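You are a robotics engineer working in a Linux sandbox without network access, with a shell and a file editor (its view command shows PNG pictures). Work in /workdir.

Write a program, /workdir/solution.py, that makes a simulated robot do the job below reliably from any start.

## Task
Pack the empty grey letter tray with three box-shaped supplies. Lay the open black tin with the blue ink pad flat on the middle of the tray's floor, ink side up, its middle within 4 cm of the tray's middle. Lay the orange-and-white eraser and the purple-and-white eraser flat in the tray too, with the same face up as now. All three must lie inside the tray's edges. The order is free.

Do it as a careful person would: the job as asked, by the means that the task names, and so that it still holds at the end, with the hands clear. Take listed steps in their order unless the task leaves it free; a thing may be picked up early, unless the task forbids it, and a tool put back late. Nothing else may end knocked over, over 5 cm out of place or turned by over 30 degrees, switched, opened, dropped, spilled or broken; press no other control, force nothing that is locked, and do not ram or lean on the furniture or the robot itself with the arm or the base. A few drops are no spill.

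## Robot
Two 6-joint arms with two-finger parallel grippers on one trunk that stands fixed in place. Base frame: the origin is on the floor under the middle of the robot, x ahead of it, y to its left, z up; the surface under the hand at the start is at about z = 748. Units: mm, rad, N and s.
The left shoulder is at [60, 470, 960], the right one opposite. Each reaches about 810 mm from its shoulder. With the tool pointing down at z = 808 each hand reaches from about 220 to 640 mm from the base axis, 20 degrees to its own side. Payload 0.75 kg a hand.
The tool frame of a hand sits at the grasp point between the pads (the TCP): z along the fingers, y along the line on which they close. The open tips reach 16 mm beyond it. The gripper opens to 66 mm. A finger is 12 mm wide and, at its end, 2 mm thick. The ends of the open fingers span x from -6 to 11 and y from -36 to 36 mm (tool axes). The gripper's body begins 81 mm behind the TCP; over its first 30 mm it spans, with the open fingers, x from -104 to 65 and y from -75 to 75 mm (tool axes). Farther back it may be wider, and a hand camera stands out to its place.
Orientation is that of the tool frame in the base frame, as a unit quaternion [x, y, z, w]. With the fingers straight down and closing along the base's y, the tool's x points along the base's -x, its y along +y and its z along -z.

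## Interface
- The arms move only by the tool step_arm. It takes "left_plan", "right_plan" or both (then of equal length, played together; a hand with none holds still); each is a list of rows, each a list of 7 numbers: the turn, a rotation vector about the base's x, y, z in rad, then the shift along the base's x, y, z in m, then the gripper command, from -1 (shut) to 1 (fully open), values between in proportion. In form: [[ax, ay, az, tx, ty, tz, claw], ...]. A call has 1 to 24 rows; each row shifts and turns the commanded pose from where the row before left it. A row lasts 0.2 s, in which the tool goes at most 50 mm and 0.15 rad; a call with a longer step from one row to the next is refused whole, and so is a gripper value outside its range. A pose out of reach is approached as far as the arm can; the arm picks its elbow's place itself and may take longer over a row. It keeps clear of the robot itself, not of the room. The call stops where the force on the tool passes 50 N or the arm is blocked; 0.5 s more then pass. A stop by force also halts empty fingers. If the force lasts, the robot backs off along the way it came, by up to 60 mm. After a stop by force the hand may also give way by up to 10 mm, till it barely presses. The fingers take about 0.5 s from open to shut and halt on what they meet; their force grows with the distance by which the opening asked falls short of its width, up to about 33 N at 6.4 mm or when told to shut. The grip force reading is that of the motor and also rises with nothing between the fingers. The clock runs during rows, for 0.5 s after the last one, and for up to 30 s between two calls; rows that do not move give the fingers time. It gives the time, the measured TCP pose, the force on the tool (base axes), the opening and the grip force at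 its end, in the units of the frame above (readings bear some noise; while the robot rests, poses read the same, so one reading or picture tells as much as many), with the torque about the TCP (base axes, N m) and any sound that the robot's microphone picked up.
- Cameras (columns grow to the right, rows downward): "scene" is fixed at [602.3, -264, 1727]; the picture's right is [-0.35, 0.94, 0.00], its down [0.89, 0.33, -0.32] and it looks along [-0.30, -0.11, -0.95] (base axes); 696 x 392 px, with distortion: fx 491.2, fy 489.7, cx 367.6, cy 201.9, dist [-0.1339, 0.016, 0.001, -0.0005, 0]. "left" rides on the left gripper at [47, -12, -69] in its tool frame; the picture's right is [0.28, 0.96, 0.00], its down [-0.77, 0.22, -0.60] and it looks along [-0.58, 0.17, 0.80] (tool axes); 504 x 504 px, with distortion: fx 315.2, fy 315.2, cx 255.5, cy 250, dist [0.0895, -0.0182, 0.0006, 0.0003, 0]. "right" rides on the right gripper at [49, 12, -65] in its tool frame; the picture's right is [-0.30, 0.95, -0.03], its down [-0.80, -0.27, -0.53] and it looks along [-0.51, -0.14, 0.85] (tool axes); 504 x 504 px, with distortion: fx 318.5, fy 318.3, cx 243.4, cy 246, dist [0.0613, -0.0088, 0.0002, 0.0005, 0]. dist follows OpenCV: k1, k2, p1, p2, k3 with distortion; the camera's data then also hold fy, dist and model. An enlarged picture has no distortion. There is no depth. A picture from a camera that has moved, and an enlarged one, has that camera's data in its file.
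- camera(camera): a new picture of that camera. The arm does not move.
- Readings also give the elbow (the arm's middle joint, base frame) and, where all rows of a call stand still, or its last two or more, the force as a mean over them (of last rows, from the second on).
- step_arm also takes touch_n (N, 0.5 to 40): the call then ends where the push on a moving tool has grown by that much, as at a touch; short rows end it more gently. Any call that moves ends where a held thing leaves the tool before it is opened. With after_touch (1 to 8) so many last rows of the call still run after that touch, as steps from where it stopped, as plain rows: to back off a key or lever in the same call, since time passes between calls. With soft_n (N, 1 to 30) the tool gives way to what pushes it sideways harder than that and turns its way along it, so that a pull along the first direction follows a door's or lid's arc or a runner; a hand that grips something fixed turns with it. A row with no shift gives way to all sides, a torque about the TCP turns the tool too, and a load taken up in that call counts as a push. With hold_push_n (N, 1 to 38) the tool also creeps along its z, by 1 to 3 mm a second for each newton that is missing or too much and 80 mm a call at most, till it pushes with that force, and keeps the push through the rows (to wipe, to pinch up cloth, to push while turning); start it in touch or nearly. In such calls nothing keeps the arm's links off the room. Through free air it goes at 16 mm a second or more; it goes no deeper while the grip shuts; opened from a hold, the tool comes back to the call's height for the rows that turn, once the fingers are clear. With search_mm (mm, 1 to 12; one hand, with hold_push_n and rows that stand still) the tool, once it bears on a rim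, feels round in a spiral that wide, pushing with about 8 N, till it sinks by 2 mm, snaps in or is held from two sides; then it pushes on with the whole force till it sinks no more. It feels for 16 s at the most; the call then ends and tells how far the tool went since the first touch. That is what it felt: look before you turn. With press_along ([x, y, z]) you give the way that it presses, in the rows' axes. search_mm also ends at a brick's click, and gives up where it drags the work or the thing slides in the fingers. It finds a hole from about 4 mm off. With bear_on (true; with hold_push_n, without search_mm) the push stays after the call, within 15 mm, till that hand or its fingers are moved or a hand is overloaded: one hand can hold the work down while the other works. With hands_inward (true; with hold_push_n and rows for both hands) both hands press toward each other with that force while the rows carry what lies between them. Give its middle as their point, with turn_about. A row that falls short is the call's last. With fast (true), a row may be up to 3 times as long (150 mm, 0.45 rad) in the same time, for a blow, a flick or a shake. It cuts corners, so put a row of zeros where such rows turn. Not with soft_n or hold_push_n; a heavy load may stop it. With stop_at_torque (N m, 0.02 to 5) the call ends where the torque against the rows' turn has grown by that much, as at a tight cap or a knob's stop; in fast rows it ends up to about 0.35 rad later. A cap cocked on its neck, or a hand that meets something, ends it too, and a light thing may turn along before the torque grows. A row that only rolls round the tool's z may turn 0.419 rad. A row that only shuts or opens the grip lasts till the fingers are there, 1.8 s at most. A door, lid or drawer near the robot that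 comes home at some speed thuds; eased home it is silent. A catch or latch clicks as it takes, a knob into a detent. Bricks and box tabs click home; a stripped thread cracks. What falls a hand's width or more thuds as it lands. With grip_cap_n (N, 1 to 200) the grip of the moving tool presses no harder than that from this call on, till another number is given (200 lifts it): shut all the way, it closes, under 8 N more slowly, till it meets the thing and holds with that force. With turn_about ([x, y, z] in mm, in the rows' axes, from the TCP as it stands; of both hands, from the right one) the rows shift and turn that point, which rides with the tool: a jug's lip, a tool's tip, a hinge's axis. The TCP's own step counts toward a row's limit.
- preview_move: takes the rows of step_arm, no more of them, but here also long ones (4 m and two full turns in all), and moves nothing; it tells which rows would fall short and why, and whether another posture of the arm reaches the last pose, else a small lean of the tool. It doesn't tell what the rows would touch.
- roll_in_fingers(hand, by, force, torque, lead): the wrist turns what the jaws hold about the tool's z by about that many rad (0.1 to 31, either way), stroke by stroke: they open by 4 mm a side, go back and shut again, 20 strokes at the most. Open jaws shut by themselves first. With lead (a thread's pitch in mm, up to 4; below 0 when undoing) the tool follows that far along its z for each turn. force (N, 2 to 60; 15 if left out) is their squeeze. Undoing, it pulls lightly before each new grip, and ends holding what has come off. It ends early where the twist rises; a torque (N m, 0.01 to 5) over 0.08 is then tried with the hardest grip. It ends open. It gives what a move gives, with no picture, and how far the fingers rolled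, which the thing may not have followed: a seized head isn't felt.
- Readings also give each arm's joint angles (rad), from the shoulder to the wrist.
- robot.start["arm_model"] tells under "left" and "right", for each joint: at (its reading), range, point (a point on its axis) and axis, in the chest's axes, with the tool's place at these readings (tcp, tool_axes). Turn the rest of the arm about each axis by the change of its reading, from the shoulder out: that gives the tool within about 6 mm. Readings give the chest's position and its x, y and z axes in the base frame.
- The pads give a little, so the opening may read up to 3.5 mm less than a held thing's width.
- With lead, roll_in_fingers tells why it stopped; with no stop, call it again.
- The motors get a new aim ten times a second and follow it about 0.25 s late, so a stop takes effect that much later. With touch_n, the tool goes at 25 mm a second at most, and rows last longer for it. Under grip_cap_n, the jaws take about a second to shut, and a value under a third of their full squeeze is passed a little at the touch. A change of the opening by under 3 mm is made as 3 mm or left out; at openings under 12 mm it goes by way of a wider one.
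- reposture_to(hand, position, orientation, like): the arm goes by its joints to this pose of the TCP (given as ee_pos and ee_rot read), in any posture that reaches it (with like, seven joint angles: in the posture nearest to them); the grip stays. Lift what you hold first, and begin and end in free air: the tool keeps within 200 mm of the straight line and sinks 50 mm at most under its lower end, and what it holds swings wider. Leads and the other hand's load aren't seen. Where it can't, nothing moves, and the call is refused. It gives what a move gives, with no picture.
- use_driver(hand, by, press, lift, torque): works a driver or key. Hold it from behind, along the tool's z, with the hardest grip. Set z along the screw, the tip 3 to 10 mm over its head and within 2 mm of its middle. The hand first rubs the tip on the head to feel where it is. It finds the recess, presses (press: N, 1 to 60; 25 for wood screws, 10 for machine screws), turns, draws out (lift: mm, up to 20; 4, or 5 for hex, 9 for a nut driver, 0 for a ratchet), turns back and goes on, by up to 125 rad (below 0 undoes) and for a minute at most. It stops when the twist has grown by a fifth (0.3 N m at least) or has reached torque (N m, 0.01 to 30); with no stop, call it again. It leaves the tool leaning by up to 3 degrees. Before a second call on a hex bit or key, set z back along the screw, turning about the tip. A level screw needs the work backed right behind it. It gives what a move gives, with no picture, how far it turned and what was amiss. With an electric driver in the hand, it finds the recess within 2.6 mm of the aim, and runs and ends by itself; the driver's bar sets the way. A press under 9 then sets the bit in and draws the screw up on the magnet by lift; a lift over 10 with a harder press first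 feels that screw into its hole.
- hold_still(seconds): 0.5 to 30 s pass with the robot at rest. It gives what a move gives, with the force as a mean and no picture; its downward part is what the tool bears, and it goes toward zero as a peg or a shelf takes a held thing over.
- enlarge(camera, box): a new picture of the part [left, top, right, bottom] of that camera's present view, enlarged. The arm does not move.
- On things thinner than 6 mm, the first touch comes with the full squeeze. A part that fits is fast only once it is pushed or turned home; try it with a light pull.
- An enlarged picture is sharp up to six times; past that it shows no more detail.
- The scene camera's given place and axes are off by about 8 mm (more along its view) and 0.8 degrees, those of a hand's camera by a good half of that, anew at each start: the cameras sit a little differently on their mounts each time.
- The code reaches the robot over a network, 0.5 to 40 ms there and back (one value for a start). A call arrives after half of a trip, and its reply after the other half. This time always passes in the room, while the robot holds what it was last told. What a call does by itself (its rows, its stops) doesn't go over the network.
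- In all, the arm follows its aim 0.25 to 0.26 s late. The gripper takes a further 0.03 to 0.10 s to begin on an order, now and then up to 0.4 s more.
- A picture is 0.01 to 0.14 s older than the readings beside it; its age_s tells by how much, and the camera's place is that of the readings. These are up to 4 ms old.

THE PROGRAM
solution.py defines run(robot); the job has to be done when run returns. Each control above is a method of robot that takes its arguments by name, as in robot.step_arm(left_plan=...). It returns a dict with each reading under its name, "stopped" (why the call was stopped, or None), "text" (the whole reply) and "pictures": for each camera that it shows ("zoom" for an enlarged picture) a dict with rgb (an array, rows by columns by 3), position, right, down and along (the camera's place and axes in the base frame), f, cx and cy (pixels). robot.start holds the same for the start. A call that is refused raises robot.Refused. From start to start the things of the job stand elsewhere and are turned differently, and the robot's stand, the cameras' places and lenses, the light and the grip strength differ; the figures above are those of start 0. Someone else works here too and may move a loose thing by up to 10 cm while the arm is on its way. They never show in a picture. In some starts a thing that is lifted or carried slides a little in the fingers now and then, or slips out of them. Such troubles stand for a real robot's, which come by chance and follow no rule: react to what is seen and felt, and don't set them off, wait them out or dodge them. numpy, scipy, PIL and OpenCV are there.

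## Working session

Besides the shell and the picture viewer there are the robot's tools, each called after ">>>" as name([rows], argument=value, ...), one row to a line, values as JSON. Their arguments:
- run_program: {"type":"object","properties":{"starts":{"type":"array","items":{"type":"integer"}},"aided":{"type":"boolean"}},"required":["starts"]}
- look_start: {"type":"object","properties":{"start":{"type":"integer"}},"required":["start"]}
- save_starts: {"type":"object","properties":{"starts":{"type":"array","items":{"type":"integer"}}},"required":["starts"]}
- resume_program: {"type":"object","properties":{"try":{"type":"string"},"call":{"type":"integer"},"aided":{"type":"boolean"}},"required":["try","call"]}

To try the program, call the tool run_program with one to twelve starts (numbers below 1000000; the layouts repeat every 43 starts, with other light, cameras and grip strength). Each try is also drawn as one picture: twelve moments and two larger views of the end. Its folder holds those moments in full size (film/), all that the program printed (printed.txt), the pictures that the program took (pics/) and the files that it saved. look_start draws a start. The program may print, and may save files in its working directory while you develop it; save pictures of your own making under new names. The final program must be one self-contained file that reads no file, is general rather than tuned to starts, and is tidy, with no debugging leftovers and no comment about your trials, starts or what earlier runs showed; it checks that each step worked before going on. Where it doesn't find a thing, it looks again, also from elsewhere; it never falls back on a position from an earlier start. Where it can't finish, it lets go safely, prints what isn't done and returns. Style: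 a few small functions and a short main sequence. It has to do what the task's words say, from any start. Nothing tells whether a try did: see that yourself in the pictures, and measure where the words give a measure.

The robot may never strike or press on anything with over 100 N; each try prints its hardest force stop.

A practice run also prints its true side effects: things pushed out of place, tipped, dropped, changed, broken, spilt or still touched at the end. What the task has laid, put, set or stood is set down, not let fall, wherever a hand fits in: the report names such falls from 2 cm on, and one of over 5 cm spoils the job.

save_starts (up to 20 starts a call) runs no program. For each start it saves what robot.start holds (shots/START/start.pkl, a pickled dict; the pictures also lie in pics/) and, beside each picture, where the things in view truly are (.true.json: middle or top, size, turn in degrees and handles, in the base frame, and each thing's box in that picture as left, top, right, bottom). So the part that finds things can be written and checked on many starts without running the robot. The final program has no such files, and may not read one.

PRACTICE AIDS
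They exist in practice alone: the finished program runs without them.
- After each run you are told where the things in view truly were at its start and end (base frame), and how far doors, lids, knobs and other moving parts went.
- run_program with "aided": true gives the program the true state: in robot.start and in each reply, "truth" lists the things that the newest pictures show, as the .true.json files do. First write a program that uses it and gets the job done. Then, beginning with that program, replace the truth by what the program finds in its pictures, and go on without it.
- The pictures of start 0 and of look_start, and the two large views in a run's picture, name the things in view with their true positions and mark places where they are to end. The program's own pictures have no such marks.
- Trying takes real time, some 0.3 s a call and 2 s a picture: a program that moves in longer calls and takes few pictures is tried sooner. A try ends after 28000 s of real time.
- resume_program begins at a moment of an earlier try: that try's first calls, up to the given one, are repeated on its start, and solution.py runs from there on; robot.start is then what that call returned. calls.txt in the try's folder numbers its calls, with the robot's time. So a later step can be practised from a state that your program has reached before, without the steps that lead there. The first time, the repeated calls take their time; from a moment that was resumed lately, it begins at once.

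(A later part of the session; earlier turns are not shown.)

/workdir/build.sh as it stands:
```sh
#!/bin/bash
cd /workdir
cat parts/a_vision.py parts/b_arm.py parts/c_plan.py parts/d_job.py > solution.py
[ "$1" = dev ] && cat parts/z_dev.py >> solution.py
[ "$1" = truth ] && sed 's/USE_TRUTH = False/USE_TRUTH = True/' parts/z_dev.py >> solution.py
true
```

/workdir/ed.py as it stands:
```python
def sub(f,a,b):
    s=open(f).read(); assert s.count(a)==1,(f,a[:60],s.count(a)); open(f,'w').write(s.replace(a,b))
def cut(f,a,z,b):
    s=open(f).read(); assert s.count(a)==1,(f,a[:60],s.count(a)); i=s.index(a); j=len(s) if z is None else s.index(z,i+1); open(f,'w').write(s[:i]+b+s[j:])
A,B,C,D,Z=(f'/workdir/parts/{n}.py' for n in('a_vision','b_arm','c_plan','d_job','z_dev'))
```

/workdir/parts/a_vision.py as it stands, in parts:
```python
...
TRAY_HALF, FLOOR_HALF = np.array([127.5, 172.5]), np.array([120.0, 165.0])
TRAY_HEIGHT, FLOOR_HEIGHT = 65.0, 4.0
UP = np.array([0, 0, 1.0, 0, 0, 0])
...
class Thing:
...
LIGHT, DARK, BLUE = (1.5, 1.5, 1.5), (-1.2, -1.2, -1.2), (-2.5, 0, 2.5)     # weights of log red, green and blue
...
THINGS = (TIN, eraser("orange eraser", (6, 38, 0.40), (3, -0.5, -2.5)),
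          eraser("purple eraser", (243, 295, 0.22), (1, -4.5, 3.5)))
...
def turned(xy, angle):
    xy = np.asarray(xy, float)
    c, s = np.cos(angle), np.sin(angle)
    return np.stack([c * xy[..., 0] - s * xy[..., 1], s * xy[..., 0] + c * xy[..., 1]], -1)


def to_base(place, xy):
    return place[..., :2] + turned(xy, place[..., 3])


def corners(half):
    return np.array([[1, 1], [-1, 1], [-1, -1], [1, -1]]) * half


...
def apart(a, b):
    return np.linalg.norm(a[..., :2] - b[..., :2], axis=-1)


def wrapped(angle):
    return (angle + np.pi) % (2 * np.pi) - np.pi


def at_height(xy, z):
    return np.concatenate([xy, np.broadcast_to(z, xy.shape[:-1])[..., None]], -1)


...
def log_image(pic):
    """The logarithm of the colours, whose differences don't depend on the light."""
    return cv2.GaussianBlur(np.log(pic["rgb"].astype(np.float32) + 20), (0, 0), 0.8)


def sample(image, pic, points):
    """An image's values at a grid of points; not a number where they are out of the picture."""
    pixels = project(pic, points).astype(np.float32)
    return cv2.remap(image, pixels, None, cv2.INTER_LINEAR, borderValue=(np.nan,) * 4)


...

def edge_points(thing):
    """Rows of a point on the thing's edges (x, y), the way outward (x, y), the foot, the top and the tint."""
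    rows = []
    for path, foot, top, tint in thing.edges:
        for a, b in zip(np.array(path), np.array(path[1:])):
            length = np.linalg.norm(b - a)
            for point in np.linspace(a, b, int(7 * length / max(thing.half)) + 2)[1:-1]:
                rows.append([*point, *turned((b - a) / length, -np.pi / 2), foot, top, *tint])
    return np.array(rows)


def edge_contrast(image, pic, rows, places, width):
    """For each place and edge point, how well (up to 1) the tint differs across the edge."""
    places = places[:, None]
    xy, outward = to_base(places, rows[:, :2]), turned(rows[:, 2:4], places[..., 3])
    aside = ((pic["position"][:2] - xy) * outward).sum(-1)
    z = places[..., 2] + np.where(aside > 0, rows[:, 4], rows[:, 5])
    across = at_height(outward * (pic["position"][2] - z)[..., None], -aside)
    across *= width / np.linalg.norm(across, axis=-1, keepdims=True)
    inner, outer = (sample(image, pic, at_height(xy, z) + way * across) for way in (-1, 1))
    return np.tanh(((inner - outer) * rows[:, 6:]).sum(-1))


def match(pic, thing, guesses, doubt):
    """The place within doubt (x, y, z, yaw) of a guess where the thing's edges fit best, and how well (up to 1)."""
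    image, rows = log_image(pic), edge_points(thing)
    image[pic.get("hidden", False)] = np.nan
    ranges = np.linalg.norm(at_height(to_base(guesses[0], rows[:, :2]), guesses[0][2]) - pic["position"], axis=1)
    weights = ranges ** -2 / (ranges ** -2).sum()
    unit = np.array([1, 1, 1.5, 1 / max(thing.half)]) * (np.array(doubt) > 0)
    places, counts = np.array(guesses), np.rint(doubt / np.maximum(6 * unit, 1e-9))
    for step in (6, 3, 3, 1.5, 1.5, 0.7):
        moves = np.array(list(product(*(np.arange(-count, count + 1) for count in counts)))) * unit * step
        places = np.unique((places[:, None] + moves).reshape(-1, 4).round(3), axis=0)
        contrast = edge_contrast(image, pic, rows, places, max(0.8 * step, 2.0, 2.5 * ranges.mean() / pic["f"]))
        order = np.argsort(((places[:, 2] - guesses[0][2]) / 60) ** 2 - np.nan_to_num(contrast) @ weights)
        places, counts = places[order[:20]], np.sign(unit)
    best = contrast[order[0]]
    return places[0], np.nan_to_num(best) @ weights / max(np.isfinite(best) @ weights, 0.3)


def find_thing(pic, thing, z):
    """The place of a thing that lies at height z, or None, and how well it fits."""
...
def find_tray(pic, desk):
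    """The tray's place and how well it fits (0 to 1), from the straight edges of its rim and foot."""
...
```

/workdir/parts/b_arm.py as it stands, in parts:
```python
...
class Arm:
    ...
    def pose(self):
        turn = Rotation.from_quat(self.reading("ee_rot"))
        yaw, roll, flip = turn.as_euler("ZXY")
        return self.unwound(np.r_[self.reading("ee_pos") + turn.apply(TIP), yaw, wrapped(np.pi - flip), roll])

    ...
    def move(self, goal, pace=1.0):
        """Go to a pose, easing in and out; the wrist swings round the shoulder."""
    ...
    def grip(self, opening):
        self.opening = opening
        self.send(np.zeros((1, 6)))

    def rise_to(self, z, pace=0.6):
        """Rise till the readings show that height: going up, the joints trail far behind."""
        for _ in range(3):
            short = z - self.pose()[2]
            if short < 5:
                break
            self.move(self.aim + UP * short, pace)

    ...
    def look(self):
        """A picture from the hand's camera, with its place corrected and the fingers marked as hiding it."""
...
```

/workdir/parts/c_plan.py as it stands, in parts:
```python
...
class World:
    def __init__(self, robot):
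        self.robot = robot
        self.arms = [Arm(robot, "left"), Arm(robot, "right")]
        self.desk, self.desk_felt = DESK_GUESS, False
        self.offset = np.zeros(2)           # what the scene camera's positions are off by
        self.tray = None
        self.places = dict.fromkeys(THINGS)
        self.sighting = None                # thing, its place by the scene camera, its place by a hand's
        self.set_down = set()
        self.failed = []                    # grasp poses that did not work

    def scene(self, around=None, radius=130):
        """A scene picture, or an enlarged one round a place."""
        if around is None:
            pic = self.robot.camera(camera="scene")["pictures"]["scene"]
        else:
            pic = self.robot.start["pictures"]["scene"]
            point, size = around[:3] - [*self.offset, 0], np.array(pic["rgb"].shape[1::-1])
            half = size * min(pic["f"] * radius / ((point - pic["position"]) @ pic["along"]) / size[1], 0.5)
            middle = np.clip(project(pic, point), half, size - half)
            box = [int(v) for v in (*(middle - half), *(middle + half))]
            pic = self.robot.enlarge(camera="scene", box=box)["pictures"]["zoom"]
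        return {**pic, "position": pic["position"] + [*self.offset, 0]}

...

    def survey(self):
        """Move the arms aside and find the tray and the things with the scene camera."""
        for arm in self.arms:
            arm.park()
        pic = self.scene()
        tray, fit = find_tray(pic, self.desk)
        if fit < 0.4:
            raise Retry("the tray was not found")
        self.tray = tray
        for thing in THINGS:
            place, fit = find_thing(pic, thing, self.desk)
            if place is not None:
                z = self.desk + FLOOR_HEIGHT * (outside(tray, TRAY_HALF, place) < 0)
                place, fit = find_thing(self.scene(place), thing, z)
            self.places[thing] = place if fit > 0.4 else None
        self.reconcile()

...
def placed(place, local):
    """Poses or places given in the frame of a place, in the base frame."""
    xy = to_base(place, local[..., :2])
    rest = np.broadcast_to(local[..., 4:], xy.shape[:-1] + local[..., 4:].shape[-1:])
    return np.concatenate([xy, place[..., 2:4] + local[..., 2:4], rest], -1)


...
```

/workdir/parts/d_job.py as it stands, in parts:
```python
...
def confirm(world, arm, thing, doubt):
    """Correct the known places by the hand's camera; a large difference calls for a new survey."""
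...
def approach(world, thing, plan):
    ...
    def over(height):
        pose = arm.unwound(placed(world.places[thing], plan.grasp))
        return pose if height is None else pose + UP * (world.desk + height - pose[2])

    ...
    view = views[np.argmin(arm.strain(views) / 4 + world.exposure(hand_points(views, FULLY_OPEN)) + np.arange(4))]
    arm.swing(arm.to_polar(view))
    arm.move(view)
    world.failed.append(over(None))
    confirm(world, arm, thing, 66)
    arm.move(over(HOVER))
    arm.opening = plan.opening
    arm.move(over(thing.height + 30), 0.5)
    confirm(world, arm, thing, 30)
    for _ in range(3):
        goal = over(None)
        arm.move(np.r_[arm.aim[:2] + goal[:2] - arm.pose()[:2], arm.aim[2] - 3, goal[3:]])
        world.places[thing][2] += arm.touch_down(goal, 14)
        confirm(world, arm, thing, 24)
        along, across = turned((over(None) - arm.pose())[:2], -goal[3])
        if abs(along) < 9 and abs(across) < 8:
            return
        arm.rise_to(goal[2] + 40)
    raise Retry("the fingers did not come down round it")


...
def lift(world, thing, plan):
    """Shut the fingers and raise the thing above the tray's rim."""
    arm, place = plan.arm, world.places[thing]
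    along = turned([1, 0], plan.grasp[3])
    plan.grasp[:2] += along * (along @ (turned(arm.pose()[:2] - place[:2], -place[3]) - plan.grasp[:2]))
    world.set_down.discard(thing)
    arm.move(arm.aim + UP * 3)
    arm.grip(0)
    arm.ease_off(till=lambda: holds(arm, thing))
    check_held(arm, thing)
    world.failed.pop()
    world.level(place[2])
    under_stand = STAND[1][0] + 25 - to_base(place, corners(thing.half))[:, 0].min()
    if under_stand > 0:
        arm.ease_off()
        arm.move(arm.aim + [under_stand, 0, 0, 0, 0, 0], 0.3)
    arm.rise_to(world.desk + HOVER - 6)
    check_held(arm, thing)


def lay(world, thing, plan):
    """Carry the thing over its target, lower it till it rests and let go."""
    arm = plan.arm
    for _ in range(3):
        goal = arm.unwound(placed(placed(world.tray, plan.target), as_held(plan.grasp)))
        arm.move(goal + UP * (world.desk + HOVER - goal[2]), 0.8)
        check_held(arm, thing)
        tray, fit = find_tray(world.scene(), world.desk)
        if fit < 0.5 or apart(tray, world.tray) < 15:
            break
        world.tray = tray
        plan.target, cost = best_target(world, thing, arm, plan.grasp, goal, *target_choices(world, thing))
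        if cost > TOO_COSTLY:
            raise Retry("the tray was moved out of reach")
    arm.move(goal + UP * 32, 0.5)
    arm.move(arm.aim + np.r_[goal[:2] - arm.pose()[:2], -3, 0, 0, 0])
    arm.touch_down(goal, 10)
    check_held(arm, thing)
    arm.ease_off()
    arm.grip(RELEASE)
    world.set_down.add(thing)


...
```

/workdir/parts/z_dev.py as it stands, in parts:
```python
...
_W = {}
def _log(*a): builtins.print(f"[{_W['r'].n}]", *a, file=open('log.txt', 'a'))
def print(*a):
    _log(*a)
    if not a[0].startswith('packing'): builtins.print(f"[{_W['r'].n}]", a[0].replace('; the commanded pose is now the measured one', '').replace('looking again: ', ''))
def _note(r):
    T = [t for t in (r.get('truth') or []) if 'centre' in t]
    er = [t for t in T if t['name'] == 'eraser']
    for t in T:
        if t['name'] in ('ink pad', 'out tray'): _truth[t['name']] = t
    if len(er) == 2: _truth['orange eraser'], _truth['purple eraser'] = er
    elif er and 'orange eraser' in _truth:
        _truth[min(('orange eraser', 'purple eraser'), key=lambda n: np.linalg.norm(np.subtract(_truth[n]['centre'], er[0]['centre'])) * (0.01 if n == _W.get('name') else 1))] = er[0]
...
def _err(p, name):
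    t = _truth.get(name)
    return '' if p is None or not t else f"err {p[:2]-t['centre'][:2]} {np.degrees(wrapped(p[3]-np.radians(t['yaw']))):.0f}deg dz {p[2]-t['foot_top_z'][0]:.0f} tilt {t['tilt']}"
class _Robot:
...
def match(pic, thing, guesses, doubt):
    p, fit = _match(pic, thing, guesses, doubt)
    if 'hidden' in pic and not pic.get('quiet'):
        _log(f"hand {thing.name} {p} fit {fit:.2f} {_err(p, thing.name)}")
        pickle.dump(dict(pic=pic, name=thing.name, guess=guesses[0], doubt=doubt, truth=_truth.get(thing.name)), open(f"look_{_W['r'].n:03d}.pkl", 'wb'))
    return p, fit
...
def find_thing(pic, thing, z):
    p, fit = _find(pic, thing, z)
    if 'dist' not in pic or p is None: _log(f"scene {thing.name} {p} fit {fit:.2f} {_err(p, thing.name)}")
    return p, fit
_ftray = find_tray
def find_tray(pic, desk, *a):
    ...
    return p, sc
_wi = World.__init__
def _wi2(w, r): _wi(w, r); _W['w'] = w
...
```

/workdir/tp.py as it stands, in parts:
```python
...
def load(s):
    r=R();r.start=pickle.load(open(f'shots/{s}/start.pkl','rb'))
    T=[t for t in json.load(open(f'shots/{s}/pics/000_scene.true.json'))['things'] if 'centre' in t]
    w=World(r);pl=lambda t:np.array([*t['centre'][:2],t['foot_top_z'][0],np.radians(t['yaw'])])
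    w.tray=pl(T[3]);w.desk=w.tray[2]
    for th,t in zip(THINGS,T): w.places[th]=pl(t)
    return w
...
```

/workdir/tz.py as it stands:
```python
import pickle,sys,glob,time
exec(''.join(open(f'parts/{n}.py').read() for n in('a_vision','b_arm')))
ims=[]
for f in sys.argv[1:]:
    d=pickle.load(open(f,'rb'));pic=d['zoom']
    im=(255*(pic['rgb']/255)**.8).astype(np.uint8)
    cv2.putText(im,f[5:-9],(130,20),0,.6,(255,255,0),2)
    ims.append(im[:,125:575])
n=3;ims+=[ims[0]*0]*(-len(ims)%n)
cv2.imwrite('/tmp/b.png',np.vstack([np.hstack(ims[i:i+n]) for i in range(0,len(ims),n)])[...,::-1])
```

View /tmp/b.png

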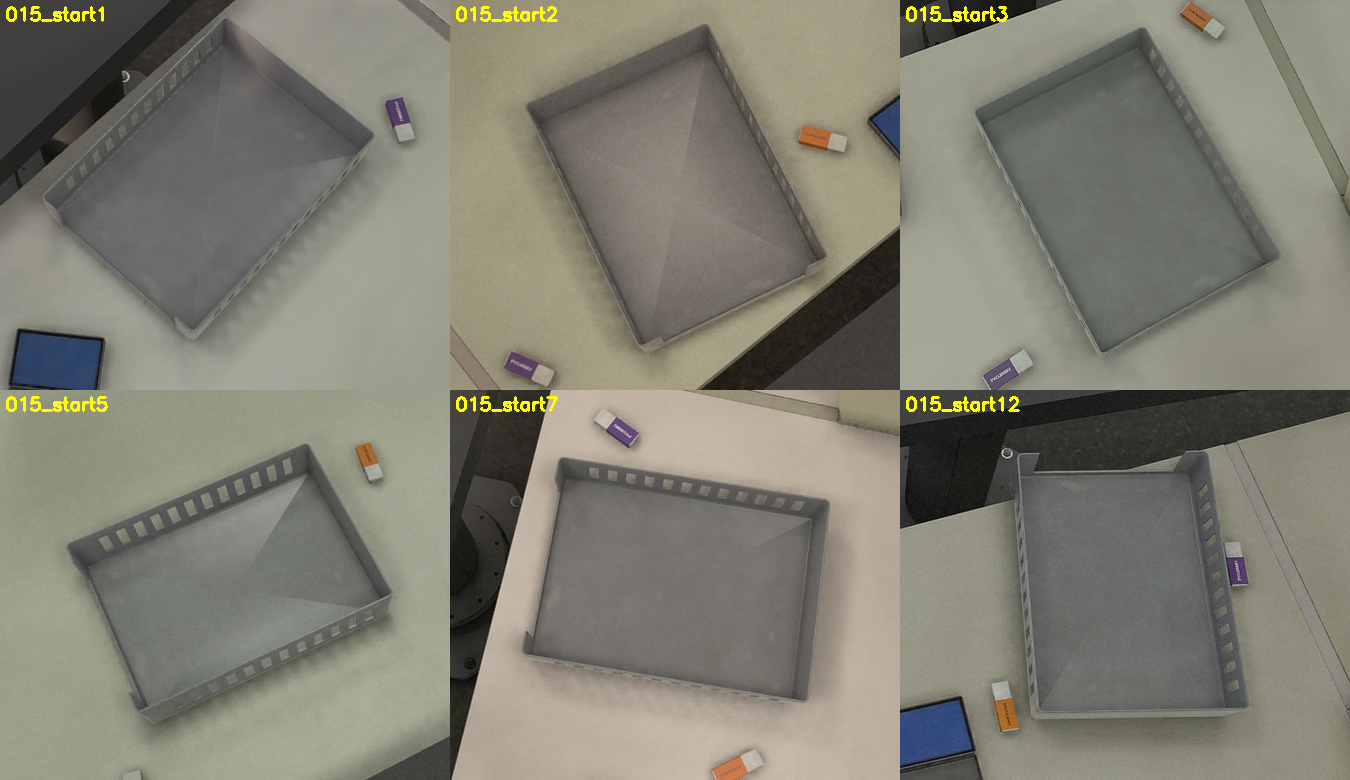

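```bash
cd /workdir && cat > tr.py <<'E'
import pickle,sys,glob,time,os
exec(''.join(open(f'parts/{n}.py').read() for n in('a_vision','b_arm')))
np.set_printoptions(suppress=True,precision=0,linewidth=200)
def walls(x,y): return ((x,-y),(x,y),(-x,y),(-x,-y))
D2=(-2.5,)*3;L2=(2.5,)*3
V={
'rim':((walls(125.5,170.5),65,65,D2),),
'rim+front':((walls(125.5,170.5),65,65,D2),(((-100,-167),(100,-167)),0,18,D2)),
'rim+front+crease':((walls(125.5,170.5),65,65,D2),(((-100,-167),(100,-167)),0,18,D2),(walls(120,165),4,4,LIGHT)),
'rim+sil':((walls(125.5,170.5),65,65,D2),(((-100,-167),(100,-167)),0,18,D2),(walls(125,170),0,65,DARK)),
}
cache=pickle.load(open('/tmp/trc.pkl','rb')) if os.path.exists('/tmp/trc.pkl') else {}
print(list(V))
for f in sorted(glob.glob('runs/01[5-9]*/tray.pkl')):
    d=pickle.load(open(f,'rb'));pic,zoom,T=d['pic'],d['zoom'],d['truth'];t=T['out tray'];desk=t['foot_top_z'][0]
    if f not in cache:
        cache[f]=find_tray(pic,desk)[0],[(q[:2]-T[th.name]['centre'][:2],np.linalg.norm(q[:2]-t['centre'][:2])) for th in THINGS for q,ft in [find_thing(pic,th,desk)] if ft>.7]
    p,E=cache[f];e=np.average([a for a,b in E],0,weights=[1/b for a,b in E])
    s=lambda p:f"{p[:2]-t['centre'][:2]-e} {np.degrees(wrapped(p[3]-np.radians(t['yaw']))):4.0f}".replace('.','').rjust(15)
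    o=f[9:-9].ljust(8)+s(p)
    for k,ed in V.items():
        q,fit=match(zoom,Thing('tray',(127.5,172.5),65,None,None,ed),[p,p+[0,0,0,np.pi]],(30,30,0,.05))
        o+=' |'+s(q)+f' {fit:.2f}'
    print(o)
E
python3 tr.py
```

```text
['rim', 'rim+front', 'rim+front+crease', 'rim+sil']
start1     [23 -0]    0 |     [0 0]    0 0.84 |   [ 0 -1]    0 0.80 |   [-1  1]    0 0.53 |   [17  2]    0 0.67
start10    [-3  2]  179 |     [2 2]   -0 0.95 |   [-1  2]   -0 0.95 |   [-1  4]    0 0.78 |   [-2 20]   -1 0.79
start12    [-8  2] -180 |     [3 1]    0 0.88 |     [4 1]    0 0.80 |     [4 1]    0 0.78 |   [ 8 -0] -180 0.46
start13    [-1  4]    0 |   [12  4]    0 0.93 |   [12  3]    0 0.90 |   [-3 -2] -179 0.59 |   [12  5]    0 0.71
start2     [-1  4] -178 |   [-3 -0]    1 0.98 |   [-1 -1]    1 0.95 |   [-1 -0]    1 0.79 |   [-1 -1]    1 0.91
start3       [2 2]   -1 |     [2 1]   -0 0.98 |     [3 1]   -0 0.92 |   [ 3 -0]   -0 0.54 |     [3 0]    0 0.73
start4     [-5 -0] -180 |   [-1 -0]    0 0.92 |   [-1 -0]    0 0.94 |   [-1  2]    0 0.75 |   [-1 -0]    0 0.83
start5     [-1  4] -179 | [-33   3]    2 0.85 | [-34   4]    2 0.85 |     [1 2]    0 0.72 | [-33   4]    2 0.70
start6     [-3  1]  180 |   [ 5 14]   -0 0.76 |   [ 2 18] -179 0.58 |   [14  3]  179 0.47 |   [ 2 15] -179 0.48
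start7     [-3 -0]  180 |   [10 -1]  179 0.99 |   [ 3 -2]   -1 0.98 |   [ 2 -4]   -1 0.64 |   [ 2 -2]   -1 0.83
start8     [-3 -1]  180 |   [-9 -1]   -1 0.82 |   [-9 -1]   -1 0.81 |   [-2 -8]   -0 0.58 |   [-7 -1]   -1 0.62
start9     [-3  2] -180 |   [-1  3]    0 0.93 |   [-1  3]    0 0.94 |     [1 3]    0 0.75 |   [-0  3]    0 0.84
```

```bash
cd /workdir && cat > tr.py <<'E'
import pickle,sys,glob,time,os
exec(''.join(open(f'parts/{n}.py').read() for n in('a_vision','b_arm')))
np.set_printoptions(suppress=True,precision=0,linewidth=200)
def fit_rim(pic, tray, k, cap, blur, posts):
    grey = log_image(pic).mean(-1)
    lines = cv2.GaussianBlur(np.minimum(cv2.morphologyEx(grey, cv2.MORPH_TOPHAT, np.ones((k, k))), cap)/cap,(0,0),blur)
    x, y = TRAY_HALF - 1
    path = np.array([(x - posts, -y), (x, -y), (x, y), (-x, y), (-x, -y), (posts - x, -y)])
    rim = np.vstack([np.linspace(a, b, int(np.linalg.norm(b - a) ** 0.5)) for a, b in zip(path, path[1:])])
    moves = np.array(list(product(np.arange(-32, 33, 2), np.arange(-32, 33, 2), [0], np.radians(np.r_[-3:3.1:0.5, 177:183.1:0.5]))))
    places = (tray + moves)
    score = np.concatenate([np.nan_to_num(sample(lines, pic, at_height(to_base(part[:, None], rim), tray[2] + TRAY_HEIGHT))).mean(1) for part in np.array_split(places,2)])
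    return places[score.argmax()], score.max()
V=[(5,.05,1,22),(7,.08,1,22),(7,.15,1.5,22),(5,.05,1,0)]
cache=pickle.load(open('/tmp/trc.pkl','rb')) if os.path.exists('/tmp/trc.pkl') else {}
print(list(V))
for f in sorted(glob.glob('runs/01[5-9]*/tray.pkl')):
    d=pickle.load(open(f,'rb'));pic,zoom,T=d['pic'],d['zoom'],d['truth'];t=T['out tray'];desk=t['foot_top_z'][0]
    if f not in cache:
        cache[f]=find_tray(pic,desk)[0],[(q[:2]-T[th.name]['centre'][:2],np.linalg.norm(q[:2]-t['centre'][:2])) for th in THINGS for q,ft in [find_thing(pic,th,desk)] if ft>.7]
    p,E=cache[f];e=np.average([a for a,b in E],0,weights=[1/b for a,b in E])
    s=lambda p:f"{p[:2]-t['centre'][:2]-e} {np.degrees(wrapped(p[3]-np.radians(t['yaw']))):4.0f}".replace('.','').rjust(15)
    o=f[9:-9].ljust(8)+s(p)
    for v in V:
        t0=time.time();q,fit=fit_rim(zoom,p,*v)
        o+=' |'+s(q)+f' {fit:.2f}'
    print(o,t.get('size'))
print(time.time()-t0,t)
pickle.dump(cache,open('/tmp/trc.pkl','wb'))
E
python3 tr.py
```

```text
[(5, 0.05, 1, 22), (7, 0.08, 1, 22), (7, 0.15, 1.5, 22), (5, 0.05, 1, 0)]
start1     [23 -0]    0 | [ -1 -10] -179 0.40 | [ -1 -10] -179 0.44 |   [-1 -8]    1 0.31 | [ -1 -10] -179 0.45 [255.0, 345.0, 65.0]
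start10    [-3  2]  179 | [-19   4]    0 0.36 | [-19   8]    0 0.41 | [-19   4]    0 0.27 | [-19   4]    0 0.41 [255.0, 345.0, 65.0]
start12    [-8  2] -180 |   [ 4 -2]    1 0.56 |   [ 4 -2]    1 0.66 |   [ 4 -2]    1 0.50 |   [ 4 -2]    1 0.60 [255.0, 345.0, 65.0]
start13    [-1  4]    0 |   [ 3 -2]    0 0.40 |     [3 0]    0 0.45 |     [3 0]    0 0.33 |   [ 3 -2]    0 0.45 [255.0, 345.0, 65.0]
start2     [-1  4] -178 | [-15   4] -179 0.35 | [-13   4] -179 0.32 | [-13  10] -179 0.20 | [-15   4] -179 0.39 [255.0, 345.0, 65.0]
start3       [2 2]   -1 |   [-0 -0] -180 0.39 |   [-0 -0] -180 0.37 |   [-0 -0] -180 0.23 |   [-0 -0] -180 0.44 [255.0, 345.0, 65.0]
start4     [-5 -0] -180 | [-37  -4] -179 0.36 | [-37  -4] -179 0.30 | [-35 -18] -179 0.15 | [-37  -4] -179 0.37 [255.0, 345.0, 65.0]
start5     [-1  4] -179 | [-17  30] -180 0.30 | [-17  32] -179 0.34 | [-17  34] -179 0.23 | [-17  30]    0 0.32 [255.0, 345.0, 65.0]
start6     [-3  1]  180 |   [ 3 -3]   -1 0.51 |   [ 3 -3]   -0 0.51 |   [ 3 -3]   -1 0.35 |   [ 3 -3]   -1 0.50 [255.0, 345.0, 65.0]
start7     [-3 -0]  180 | [-35 -14]  180 0.21 | [-35 -12]  180 0.24 | [-35 -14]  180 0.16 | [-19  -6]   -0 0.24 [255.0, 345.0, 65.0]
start8     [-3 -1]  180 |   [ 1 -1]   -1 0.65 |   [ 1 -1]   -1 0.61 |   [ 1 -1]   -1 0.36 |   [ 1 -1]   -1 0.67 [255.0, 345.0, 65.0]
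start9     [-3  2] -180 |     [3 2]    0 0.46 |     [3 2]    0 0.41 |     [3 2]    0 0.22 |     [3 2]    0 0.53 [255.0, 345.0, 65.0]
0.060782432556152344 {'name': 'out tray', 'centre': [521.0, 50.0, 779.0], 'size': [255.0, 345.0, 65.0], 'yaw': -102.0, 'tilt': 0, 'foot_top_z': [746.0, 811.0]}
```

```bash
cd /workdir && python3 - <<'E'
from ed import *
cut('tr.py','def fit_rim','cache=pickle.load','''def walls(x,y): return ((x,-y),(x,y),(-x,y),(-x,-y))
def fit_rim(pic, tray, g, w, wf, wfront):
    image=log_image(pic)
    moves = np.array(list(product(np.arange(-30, 31, 2), np.arange(-30, 31, 2), [0], np.radians(np.r_[-3:3.1:0.5, 177:183.1:0.5]))))
    places = (tray + moves)
    ec=lambda ed,w:np.nan_to_num(edge_contrast(image,pic,edge_points(Thing('',(127.5,172.5),65,0,0,ed)),places,w))
    score=ec(((walls(125.5,170.5),65,65,(-g,)*3),),w).mean(1)
    score=score+wfront*ec(((((-100,-167),(100,-167)),0,18,(-g,)*3),),w).mean(1)
    if wf:
        W=walls(121,166)
        for a,b in zip(W,W[1:]): score+=wf/3*abs(ec((((a,b),2,2,(g,)*3),),w).mean(1))
    return places[score.argmax()], score.max()
V=[(2.5,1.5,0,.25),(5,1.2,0,.25),(5,1.2,.5,.25),(2.5,1.5,.5,.25)]
''')
sub('tr.py',",t.get('size'))",")")
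sub('tr.py',"-t0,t)","-t0)")
E
python3 tr.py
```

```text
[(2.5, 1.5, 0, 0.25), (5, 1.2, 0, 0.25), (5, 1.2, 0.5, 0.25), (2.5, 1.5, 0.5, 0.25)]
start1     [23 -0]    0 |   [-1 -0]    0 0.82 |   [-1 -0]    0 0.96 |   [-1 -0]    0 1.11 |   [-1 -0]    0 0.93
start10    [-3  2]  179 |     [1 2]    0 1.10 |     [1 4]    0 1.20 |     [1 4]    0 1.51 |     [1 2]    0 1.37
start12    [-8  2] -180 |   [ 2 -2]    0 0.98 |   [ 2 -2]    0 1.13 |   [ 2 -2]    0 1.42 |     [2 0]    1 1.26
start13    [-1  4]    0 |   [-9  0] -180 0.94 |     [1 2] -179 1.08 |     [1 2] -179 1.41 |     [1 2] -179 1.23
start2     [-1  4] -178 |   [-3  2]    1 1.15 |   [-3  2]    1 1.24 |   [-3  2]    1 1.54 |   [-3  2]    1 1.38
start3       [2 2]   -1 |   [-0  2]    0 1.00 |   [-0  2]    0 1.14 |     [2 2]    0 1.50 |     [2 2]    0 1.29
start4     [-5 -0] -180 |   [ 1 -0]    1 1.06 |   [ 1 -0]    1 1.19 |     [1 2]    1 1.58 |     [1 2]    1 1.36
start5     [-1  4] -179 |   [-1  0]    0 0.95 |   [-1  0]    0 1.02 |   [-1  0]    0 1.43 |   [-1  0]    0 1.30
start6     [-3  1]  180 |   [ 3 15] -179 0.57 |   [ 3 15] -180 0.67 |   [15  1]   -0 0.91 |   [ 5 15]  180 0.73
start7     [-3 -0]  180 |   [ 3 -2]   -1 1.15 |   [ 3 -2]   -1 1.23 |   [ 1 -0]   -0 1.68 |   [ 1 -0]   -0 1.53
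start8     [-3 -1]  180 |   [11 -1]  180 0.76 |   [ 1 -1]   -1 0.86 |   [ 1 -1]   -1 1.29 |   [ 1 -1]   -1 1.08
start9     [-3  2] -180 |     [1 2]    0 1.08 |     [1 2]    0 1.22 |     [1 2]    0 1.64 |     [1 2]    0 1.40
0.3018951416015625
```

```bash
cd /workdir && python3 - <<'E'
from ed import *
cut('tr.py','def fit_rim','cache=pickle.load','''def fit_rim(pic, tray, g, w, wf, wo, wr):
    image=log_image(pic)
    moves = np.array(list(product(np.arange(-30, 31, 1.5), np.arange(-30, 31, 1.5), [0], np.radians(np.r_[-2:2.1:0.5, 178:182.1:0.5]))))
    places = (tray + moves)
    ec=lambda ed,w:np.nan_to_num(edge_contrast(image,pic,edge_points(Thing('',(127.5,172.5),65,0,0,ed)),places,w))
    score=wr*ec(((walls(125.5,170.5),65,65,(-g,)*3),),w).mean(1)
    score=score+.25*abs(ec(((((-100,-167),(100,-167)),0,18,(-g,)*3),),w).mean(1))
    for W,h,k in ((walls(121,166),2,wf),(walls(127.5,172.5),65,wo),(walls(125.5,170.5),65,1-wr)):
        for a,b in zip(W,W[1:]): score+=k/3*abs(ec((((a,b),h,h,(g,)*3),),w).mean(1))
    return places[score.argmax()], score.max()
V=[(5,1.2,.5,0,1),(5,1.2,.5,.5,1),(8,1,.7,.5,1),(8,1,.7,.5,0)]
''')
E
python3 tr.py; python3 tz.py runs/015_start{6,8,13}/tray.pkl
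```

```text
[(5, 1.2, 0.5, 0, 1), (5, 1.2, 0.5, 0.5, 1), (8, 1, 0.7, 0.5, 1), (8, 1, 0.7, 0.5, 0)]
start1     [23 -0]    0 |   [-1  4]    0 1.19 |   [-1  3]    0 1.49 |   [-2  4]    0 1.68 |   [-2  4]    0 1.70
start10    [-3  2]  179 |   [-0  4]    0 1.53 |   [-0  2]    0 1.98 |   [-0  4]    0 2.18 |   [-0  4]    0 2.18
start12    [-8  2] -180 |   [ 3 -1]    1 1.51 |   [ 3 -1]    1 1.77 |   [ 3 -1]    1 2.01 |   [ 1 -4]    0 2.13
start13    [-1  4]    0 |     [0 3] -179 1.39 |     [0 3] -179 1.73 |     [0 3] -179 2.00 |   [-1  3]    0 2.03
start2     [-1  4] -178 |   [-2  1]    1 1.64 |   [-2  1]    1 1.95 |   [-2  1]    1 2.20 |   [-2  1]    1 2.20
start3       [2 2]   -1 |     [3 2]    0 1.56 |     [3 0]    0 1.91 |     [3 0]    0 2.20 |     [3 0]    0 2.21
start4     [-5 -0] -180 |     [1 1]    1 1.63 |   [-1  1]    1 1.86 |   [-1  1]    1 2.13 |   [-1  1]    1 2.13
start5     [-1  4] -179 |   [-1  1]    0 1.41 |   [-1  1]    0 1.83 |   [-1  1]    0 2.08 |   [-4  1]    0 2.24
start6     [-3  1]  180 |   [ 6 15]   -0 1.25 |     [1 4]   -0 1.58 |     [1 4]   -0 1.84 |     [1 3]   -1 2.21
start7     [-3 -0]  180 |   [ 2 -0]   -0 1.70 |   [ 2 -0]   -0 2.17 |   [ 2 -0]   -0 2.41 |   [ 2 -0]   -0 2.41
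start8     [-3 -1]  180 |   [ 1 -1]   -1 1.18 |   [ 1 -1]   -1 1.52 |   [-2 -6]   -1 1.86 |   [10 -3]  180 2.00
start9     [-3  2] -180 |     [1 2]    0 1.65 |     [1 2]    0 1.80 |     [1 2]    0 2.09 |     [1 2]    0 2.09
0.802300214767456
```

View /tmp/b.png

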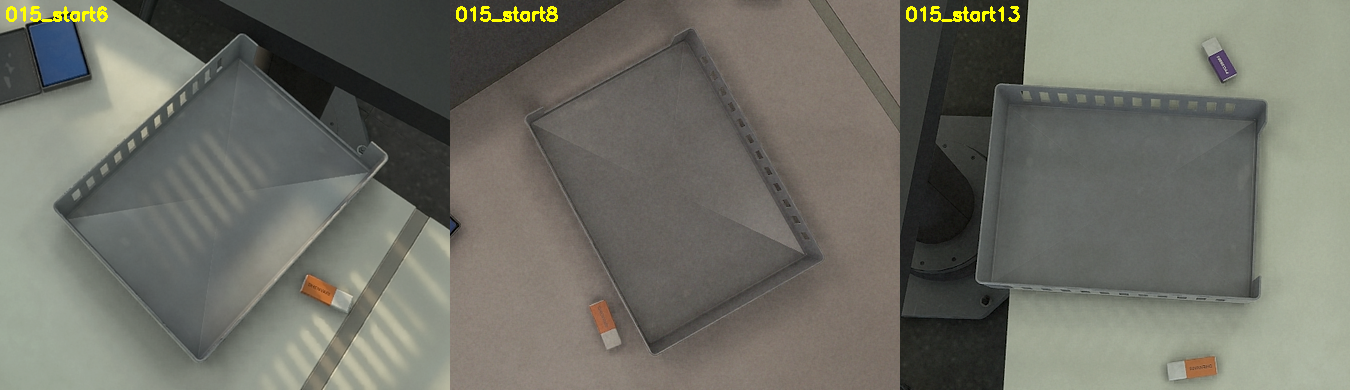

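```bash
cd /workdir && python3 - <<'E'
from ed import *
cut(A,'def edge_points','def edge_contrast','''def edge_points(edges, spacing):
    """Rows of a point on the edges (x, y), the way outward (x, y), the foot, the top and the tint."""
    rows = []
    for path, foot, top, tint in edges:
        for a, b in zip(np.array(path), np.array(path[1:])):
            length = np.linalg.norm(b - a)
            for point in np.linspace(a, b, int(length / spacing) + 2)[1:-1]:
                rows.append([*point, *turned((b - a) / length, -np.pi / 2), foot, top, *tint])
    return np.array(rows)


''')
sub(A,'edge_points(thing)\n    image[','edge_points(thing.edges, max(thing.half) / 7)\n    image[')
sub(A,'@ weights, 0.3)','@ weights, 0.15)')
open(A,'a').write('''

def refine_tray(pic, tray):
    """The tray's exact place and how well it fits (up to 1), from the fine lines of an enlarged picture."""
    shifts, turns = np.arange(-30, 31, 1.5), np.radians(np.r_[-2:2.1:0.5, 178:182.1:0.5])
    image, places = log_image(pic), tray + np.array(list(product(shifts, shifts, [0], turns)))

    def contrast(half, side, foot, top):
        line = edge_points([(corners(half)[[side - 1, side]], foot, top, (-5, -5, -5))], 25)
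        return np.nan_to_num(edge_contrast(image, pic, line, places, 1.2)).mean(1)

    score = 0.75 * abs(contrast((100, 167), 3, 0, 18))      # the low front
    for wall in range(3):
        score += contrast(TRAY_HALF - 2, wall, TRAY_HEIGHT, TRAY_HEIGHT)
        score += abs(contrast(TRAY_HALF, wall, TRAY_HEIGHT, TRAY_HEIGHT)) / 2 + abs(contrast(FLOOR_HALF + 1, wall, 2, 2)) / 2
    return places[score.argmax()], score.max() / 6.75
''')
sub(C,'''        self.tray = None
''','''        self.overview = self.tray = None
''')
sub(C,'''            pic = self.robot.camera(camera="scene")''','''            pic = self.overview = self.robot.camera(camera="scene")''')
sub(C,'''pic = self.robot.start["pictures"]["scene"]''','pic = self.overview')
sub(C,'''        pic = self.scene()
        tray, fit = find_tray(pic, self.desk)
        if fit < 0.4:''','''        tray, fit = self.locate_tray()
        if fit < 0.4:''')
sub(C,'find_thing(pic, thing, self.desk)','find_thing(self.overview, thing, self.desk)')
sub(C,'''    def survey(self):''','''    def locate_tray(self):
        rough, _ = find_tray(self.scene(), self.desk)
        return refine_tray(self.scene(rough, 250), rough)

    def survey(self):''')
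sub(D,'''tray, fit = find_tray(world.scene(), world.desk)''','tray, fit = world.locate_tray()')
sub(D,'''        confirm(world, arm, thing, 24)
        along, across = turned((over(None) - arm.pose())[:2], -goal[3])
        if abs(along) < 9 and abs(across) < 8:
            return
        arm.rise_to(goal[2] + 40)
''','''        seen, fit = match(arm.look(), thing, [world.places[thing]], (24, 24, 9, 0.13))
        along = turned((goal - arm.pose())[:2], -goal[3])[0]
        across = turned((placed(seen, plan.grasp) - arm.pose())[:2], -goal[3])[1]
        if fit > 0.4 and abs(along) < 9 and abs(across) < 9:
            return
        arm.rise_to(goal[2] + thing.height + 28)
''')
sub(D,'''    confirm(world, arm, thing, 30)
    for _ in range(3):
''','''    for _ in range(3):
        confirm(world, arm, thing, 30)
''')
sub(D,'''    arm.move(arm.aim + UP * 3)
    arm.grip(0)''','''    sink = (plan.opening - 22) * abs(np.sin(plan.grasp[5]))     # shutting lifts a rolled hand's lower finger
    arm.move(arm.aim + UP * (3 - sink))
    arm.grip(0)''')
cut(Z,'_ftray = find_tray','_wi = World','''_rt = refine_tray
def refine_tray(pic, rough):
    p, sc = _rt(pic, rough)
    _log(f"tray {p} {sc:.2f} moved {apart(p, rough):.0f} {_err(p, 'out tray')}")
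    if 'tz' not in _W:
        _W['tz'] = 1
        pickle.dump(dict(pic=_W['w'].overview, zoom=pic, truth=dict(_truth)), open('tray.pkl', 'wb'))
    return p, sc
''')
sub(Z,'''    if 'dist' not in pic or p is None: _log(''','''    if 'dist' not in pic: pickle.dump(dict(pic=pic, name=thing.name, z=z, p=p, tray=_W['w'].tray, truth=dict(_truth)), open(f"zoom_{_W['r'].n:03d}.pkl", 'wb'))
    if 'dist' not in pic or p is None: _log(''')
sub(Z,'USE_TRUTH = False\n','')
E
./build.sh dev; grep -n "tray\|held\|PLAN" runs/015_start13/log.txt | cut -c1-130 | head -30
```

```text
1:[5] tray [427.5 -95.  749.    1.6] 0.83 err [ -7.5 -14. ] 0deg dz -11 tilt 0
6:[9] PLAN ink pad right at [54.  28.   4.4] ypr [270.  16.   0.] open 40.0 target [0. 0.] 30 (0.1s)
9:[15] tray [427.5 -95.  749.    1.6] 0.83 err [ -7.5 -14. ] 0deg dz -11 tilt 0
14:[18] PLAN ink pad right at [-54.   28.    4.4] ypr [270.  16.   0.] open 40.0 target [0. 0.] 330 (0.1s)
18:[29] tray [432.5 -72.5 749.    1.6] 0.79 err [-2.5  8.5] 0deg dz -11 tilt 0
23:[32] PLAN ink pad right at [54.  28.   3.7] ypr [90.  8.  0.] open 40.0 target [0. 0.] 210 (0.1s)
28:[52] held? w 2.6 g 28.4 tip [ 546.2 -339.7  764.9]
29:[54] held? w 2.2 g 28.6 tip [ 541.9 -340.6  862.5]
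30:[56] held? w 2.2 g 29.1 tip [ 485.5 -111.6  860.1]
31:[57] tray [432.5 -75.  760.5   1.6] 0.79 err [-2.5  6. ] 0deg dz 0 tilt 0
33:[67] held? w 2.2 g 28.8 tip [ 488.  -106.6  769.8]
34:[83] tray [435.  -75.  760.5   1.6] 0.84 err [0. 6.] 0deg dz 0 tilt 0
39:[86] PLAN orange eraser right at [-4.   0.   1.4] ypr [180.  16.   0.] open 52.0 target [ -60. -105.] 90 (0.4s)
44:[106] held? w 20.7 g 29.0 tip [ 555.1 -288.2  761.8]
45:[108] held? w 20.7 g 28.8 tip [ 549.3 -289.4  862.6]
46:[109] held? w 20.7 g 29.0 tip [ 544.5 -137.3  865.8]
47:[110] tray [432.5 -77.5 760.5   1.6] 0.78 err [-2.5  4.5] 0deg dz 0 tilt 0
49:[117] held? w 20.7 g 28.8 tip [ 547.8 -133.3  768.5]
50:[131] tray [435.  -77.5 760.5   1.6] 0.84 err [0.  4.5] 0deg dz 0 tilt 0
55:[134] PLAN purple eraser left at [-4.   0.   1.9] ypr [180.  22.   0.] open 52.0 target [75. 75.] 105 (0.7s)
60:[154] held? w 21.1 g 28.8 tip [533.4 121.8 760.6]
61:[156] held? w 21.1 g 29.0 tip [533.1 121.6 862.3]
62:[157] held? w 21.1 g 29.2 tip [355.8  -4.  871.3]
63:[158] tray [430.  -75.  760.5   1.6] 0.78 err [-5.  7.] 0deg dz 0 tilt 0
65:[169] held? w 21.1 g 29.1 tip [357.2  -9.2 769.2]
66:[184] tray [427.5 -65.  760.5   1.6] 0.80 err [-7.5 17. ] -1deg dz 0 tilt 0
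70:[187] all three lie in the tray
```

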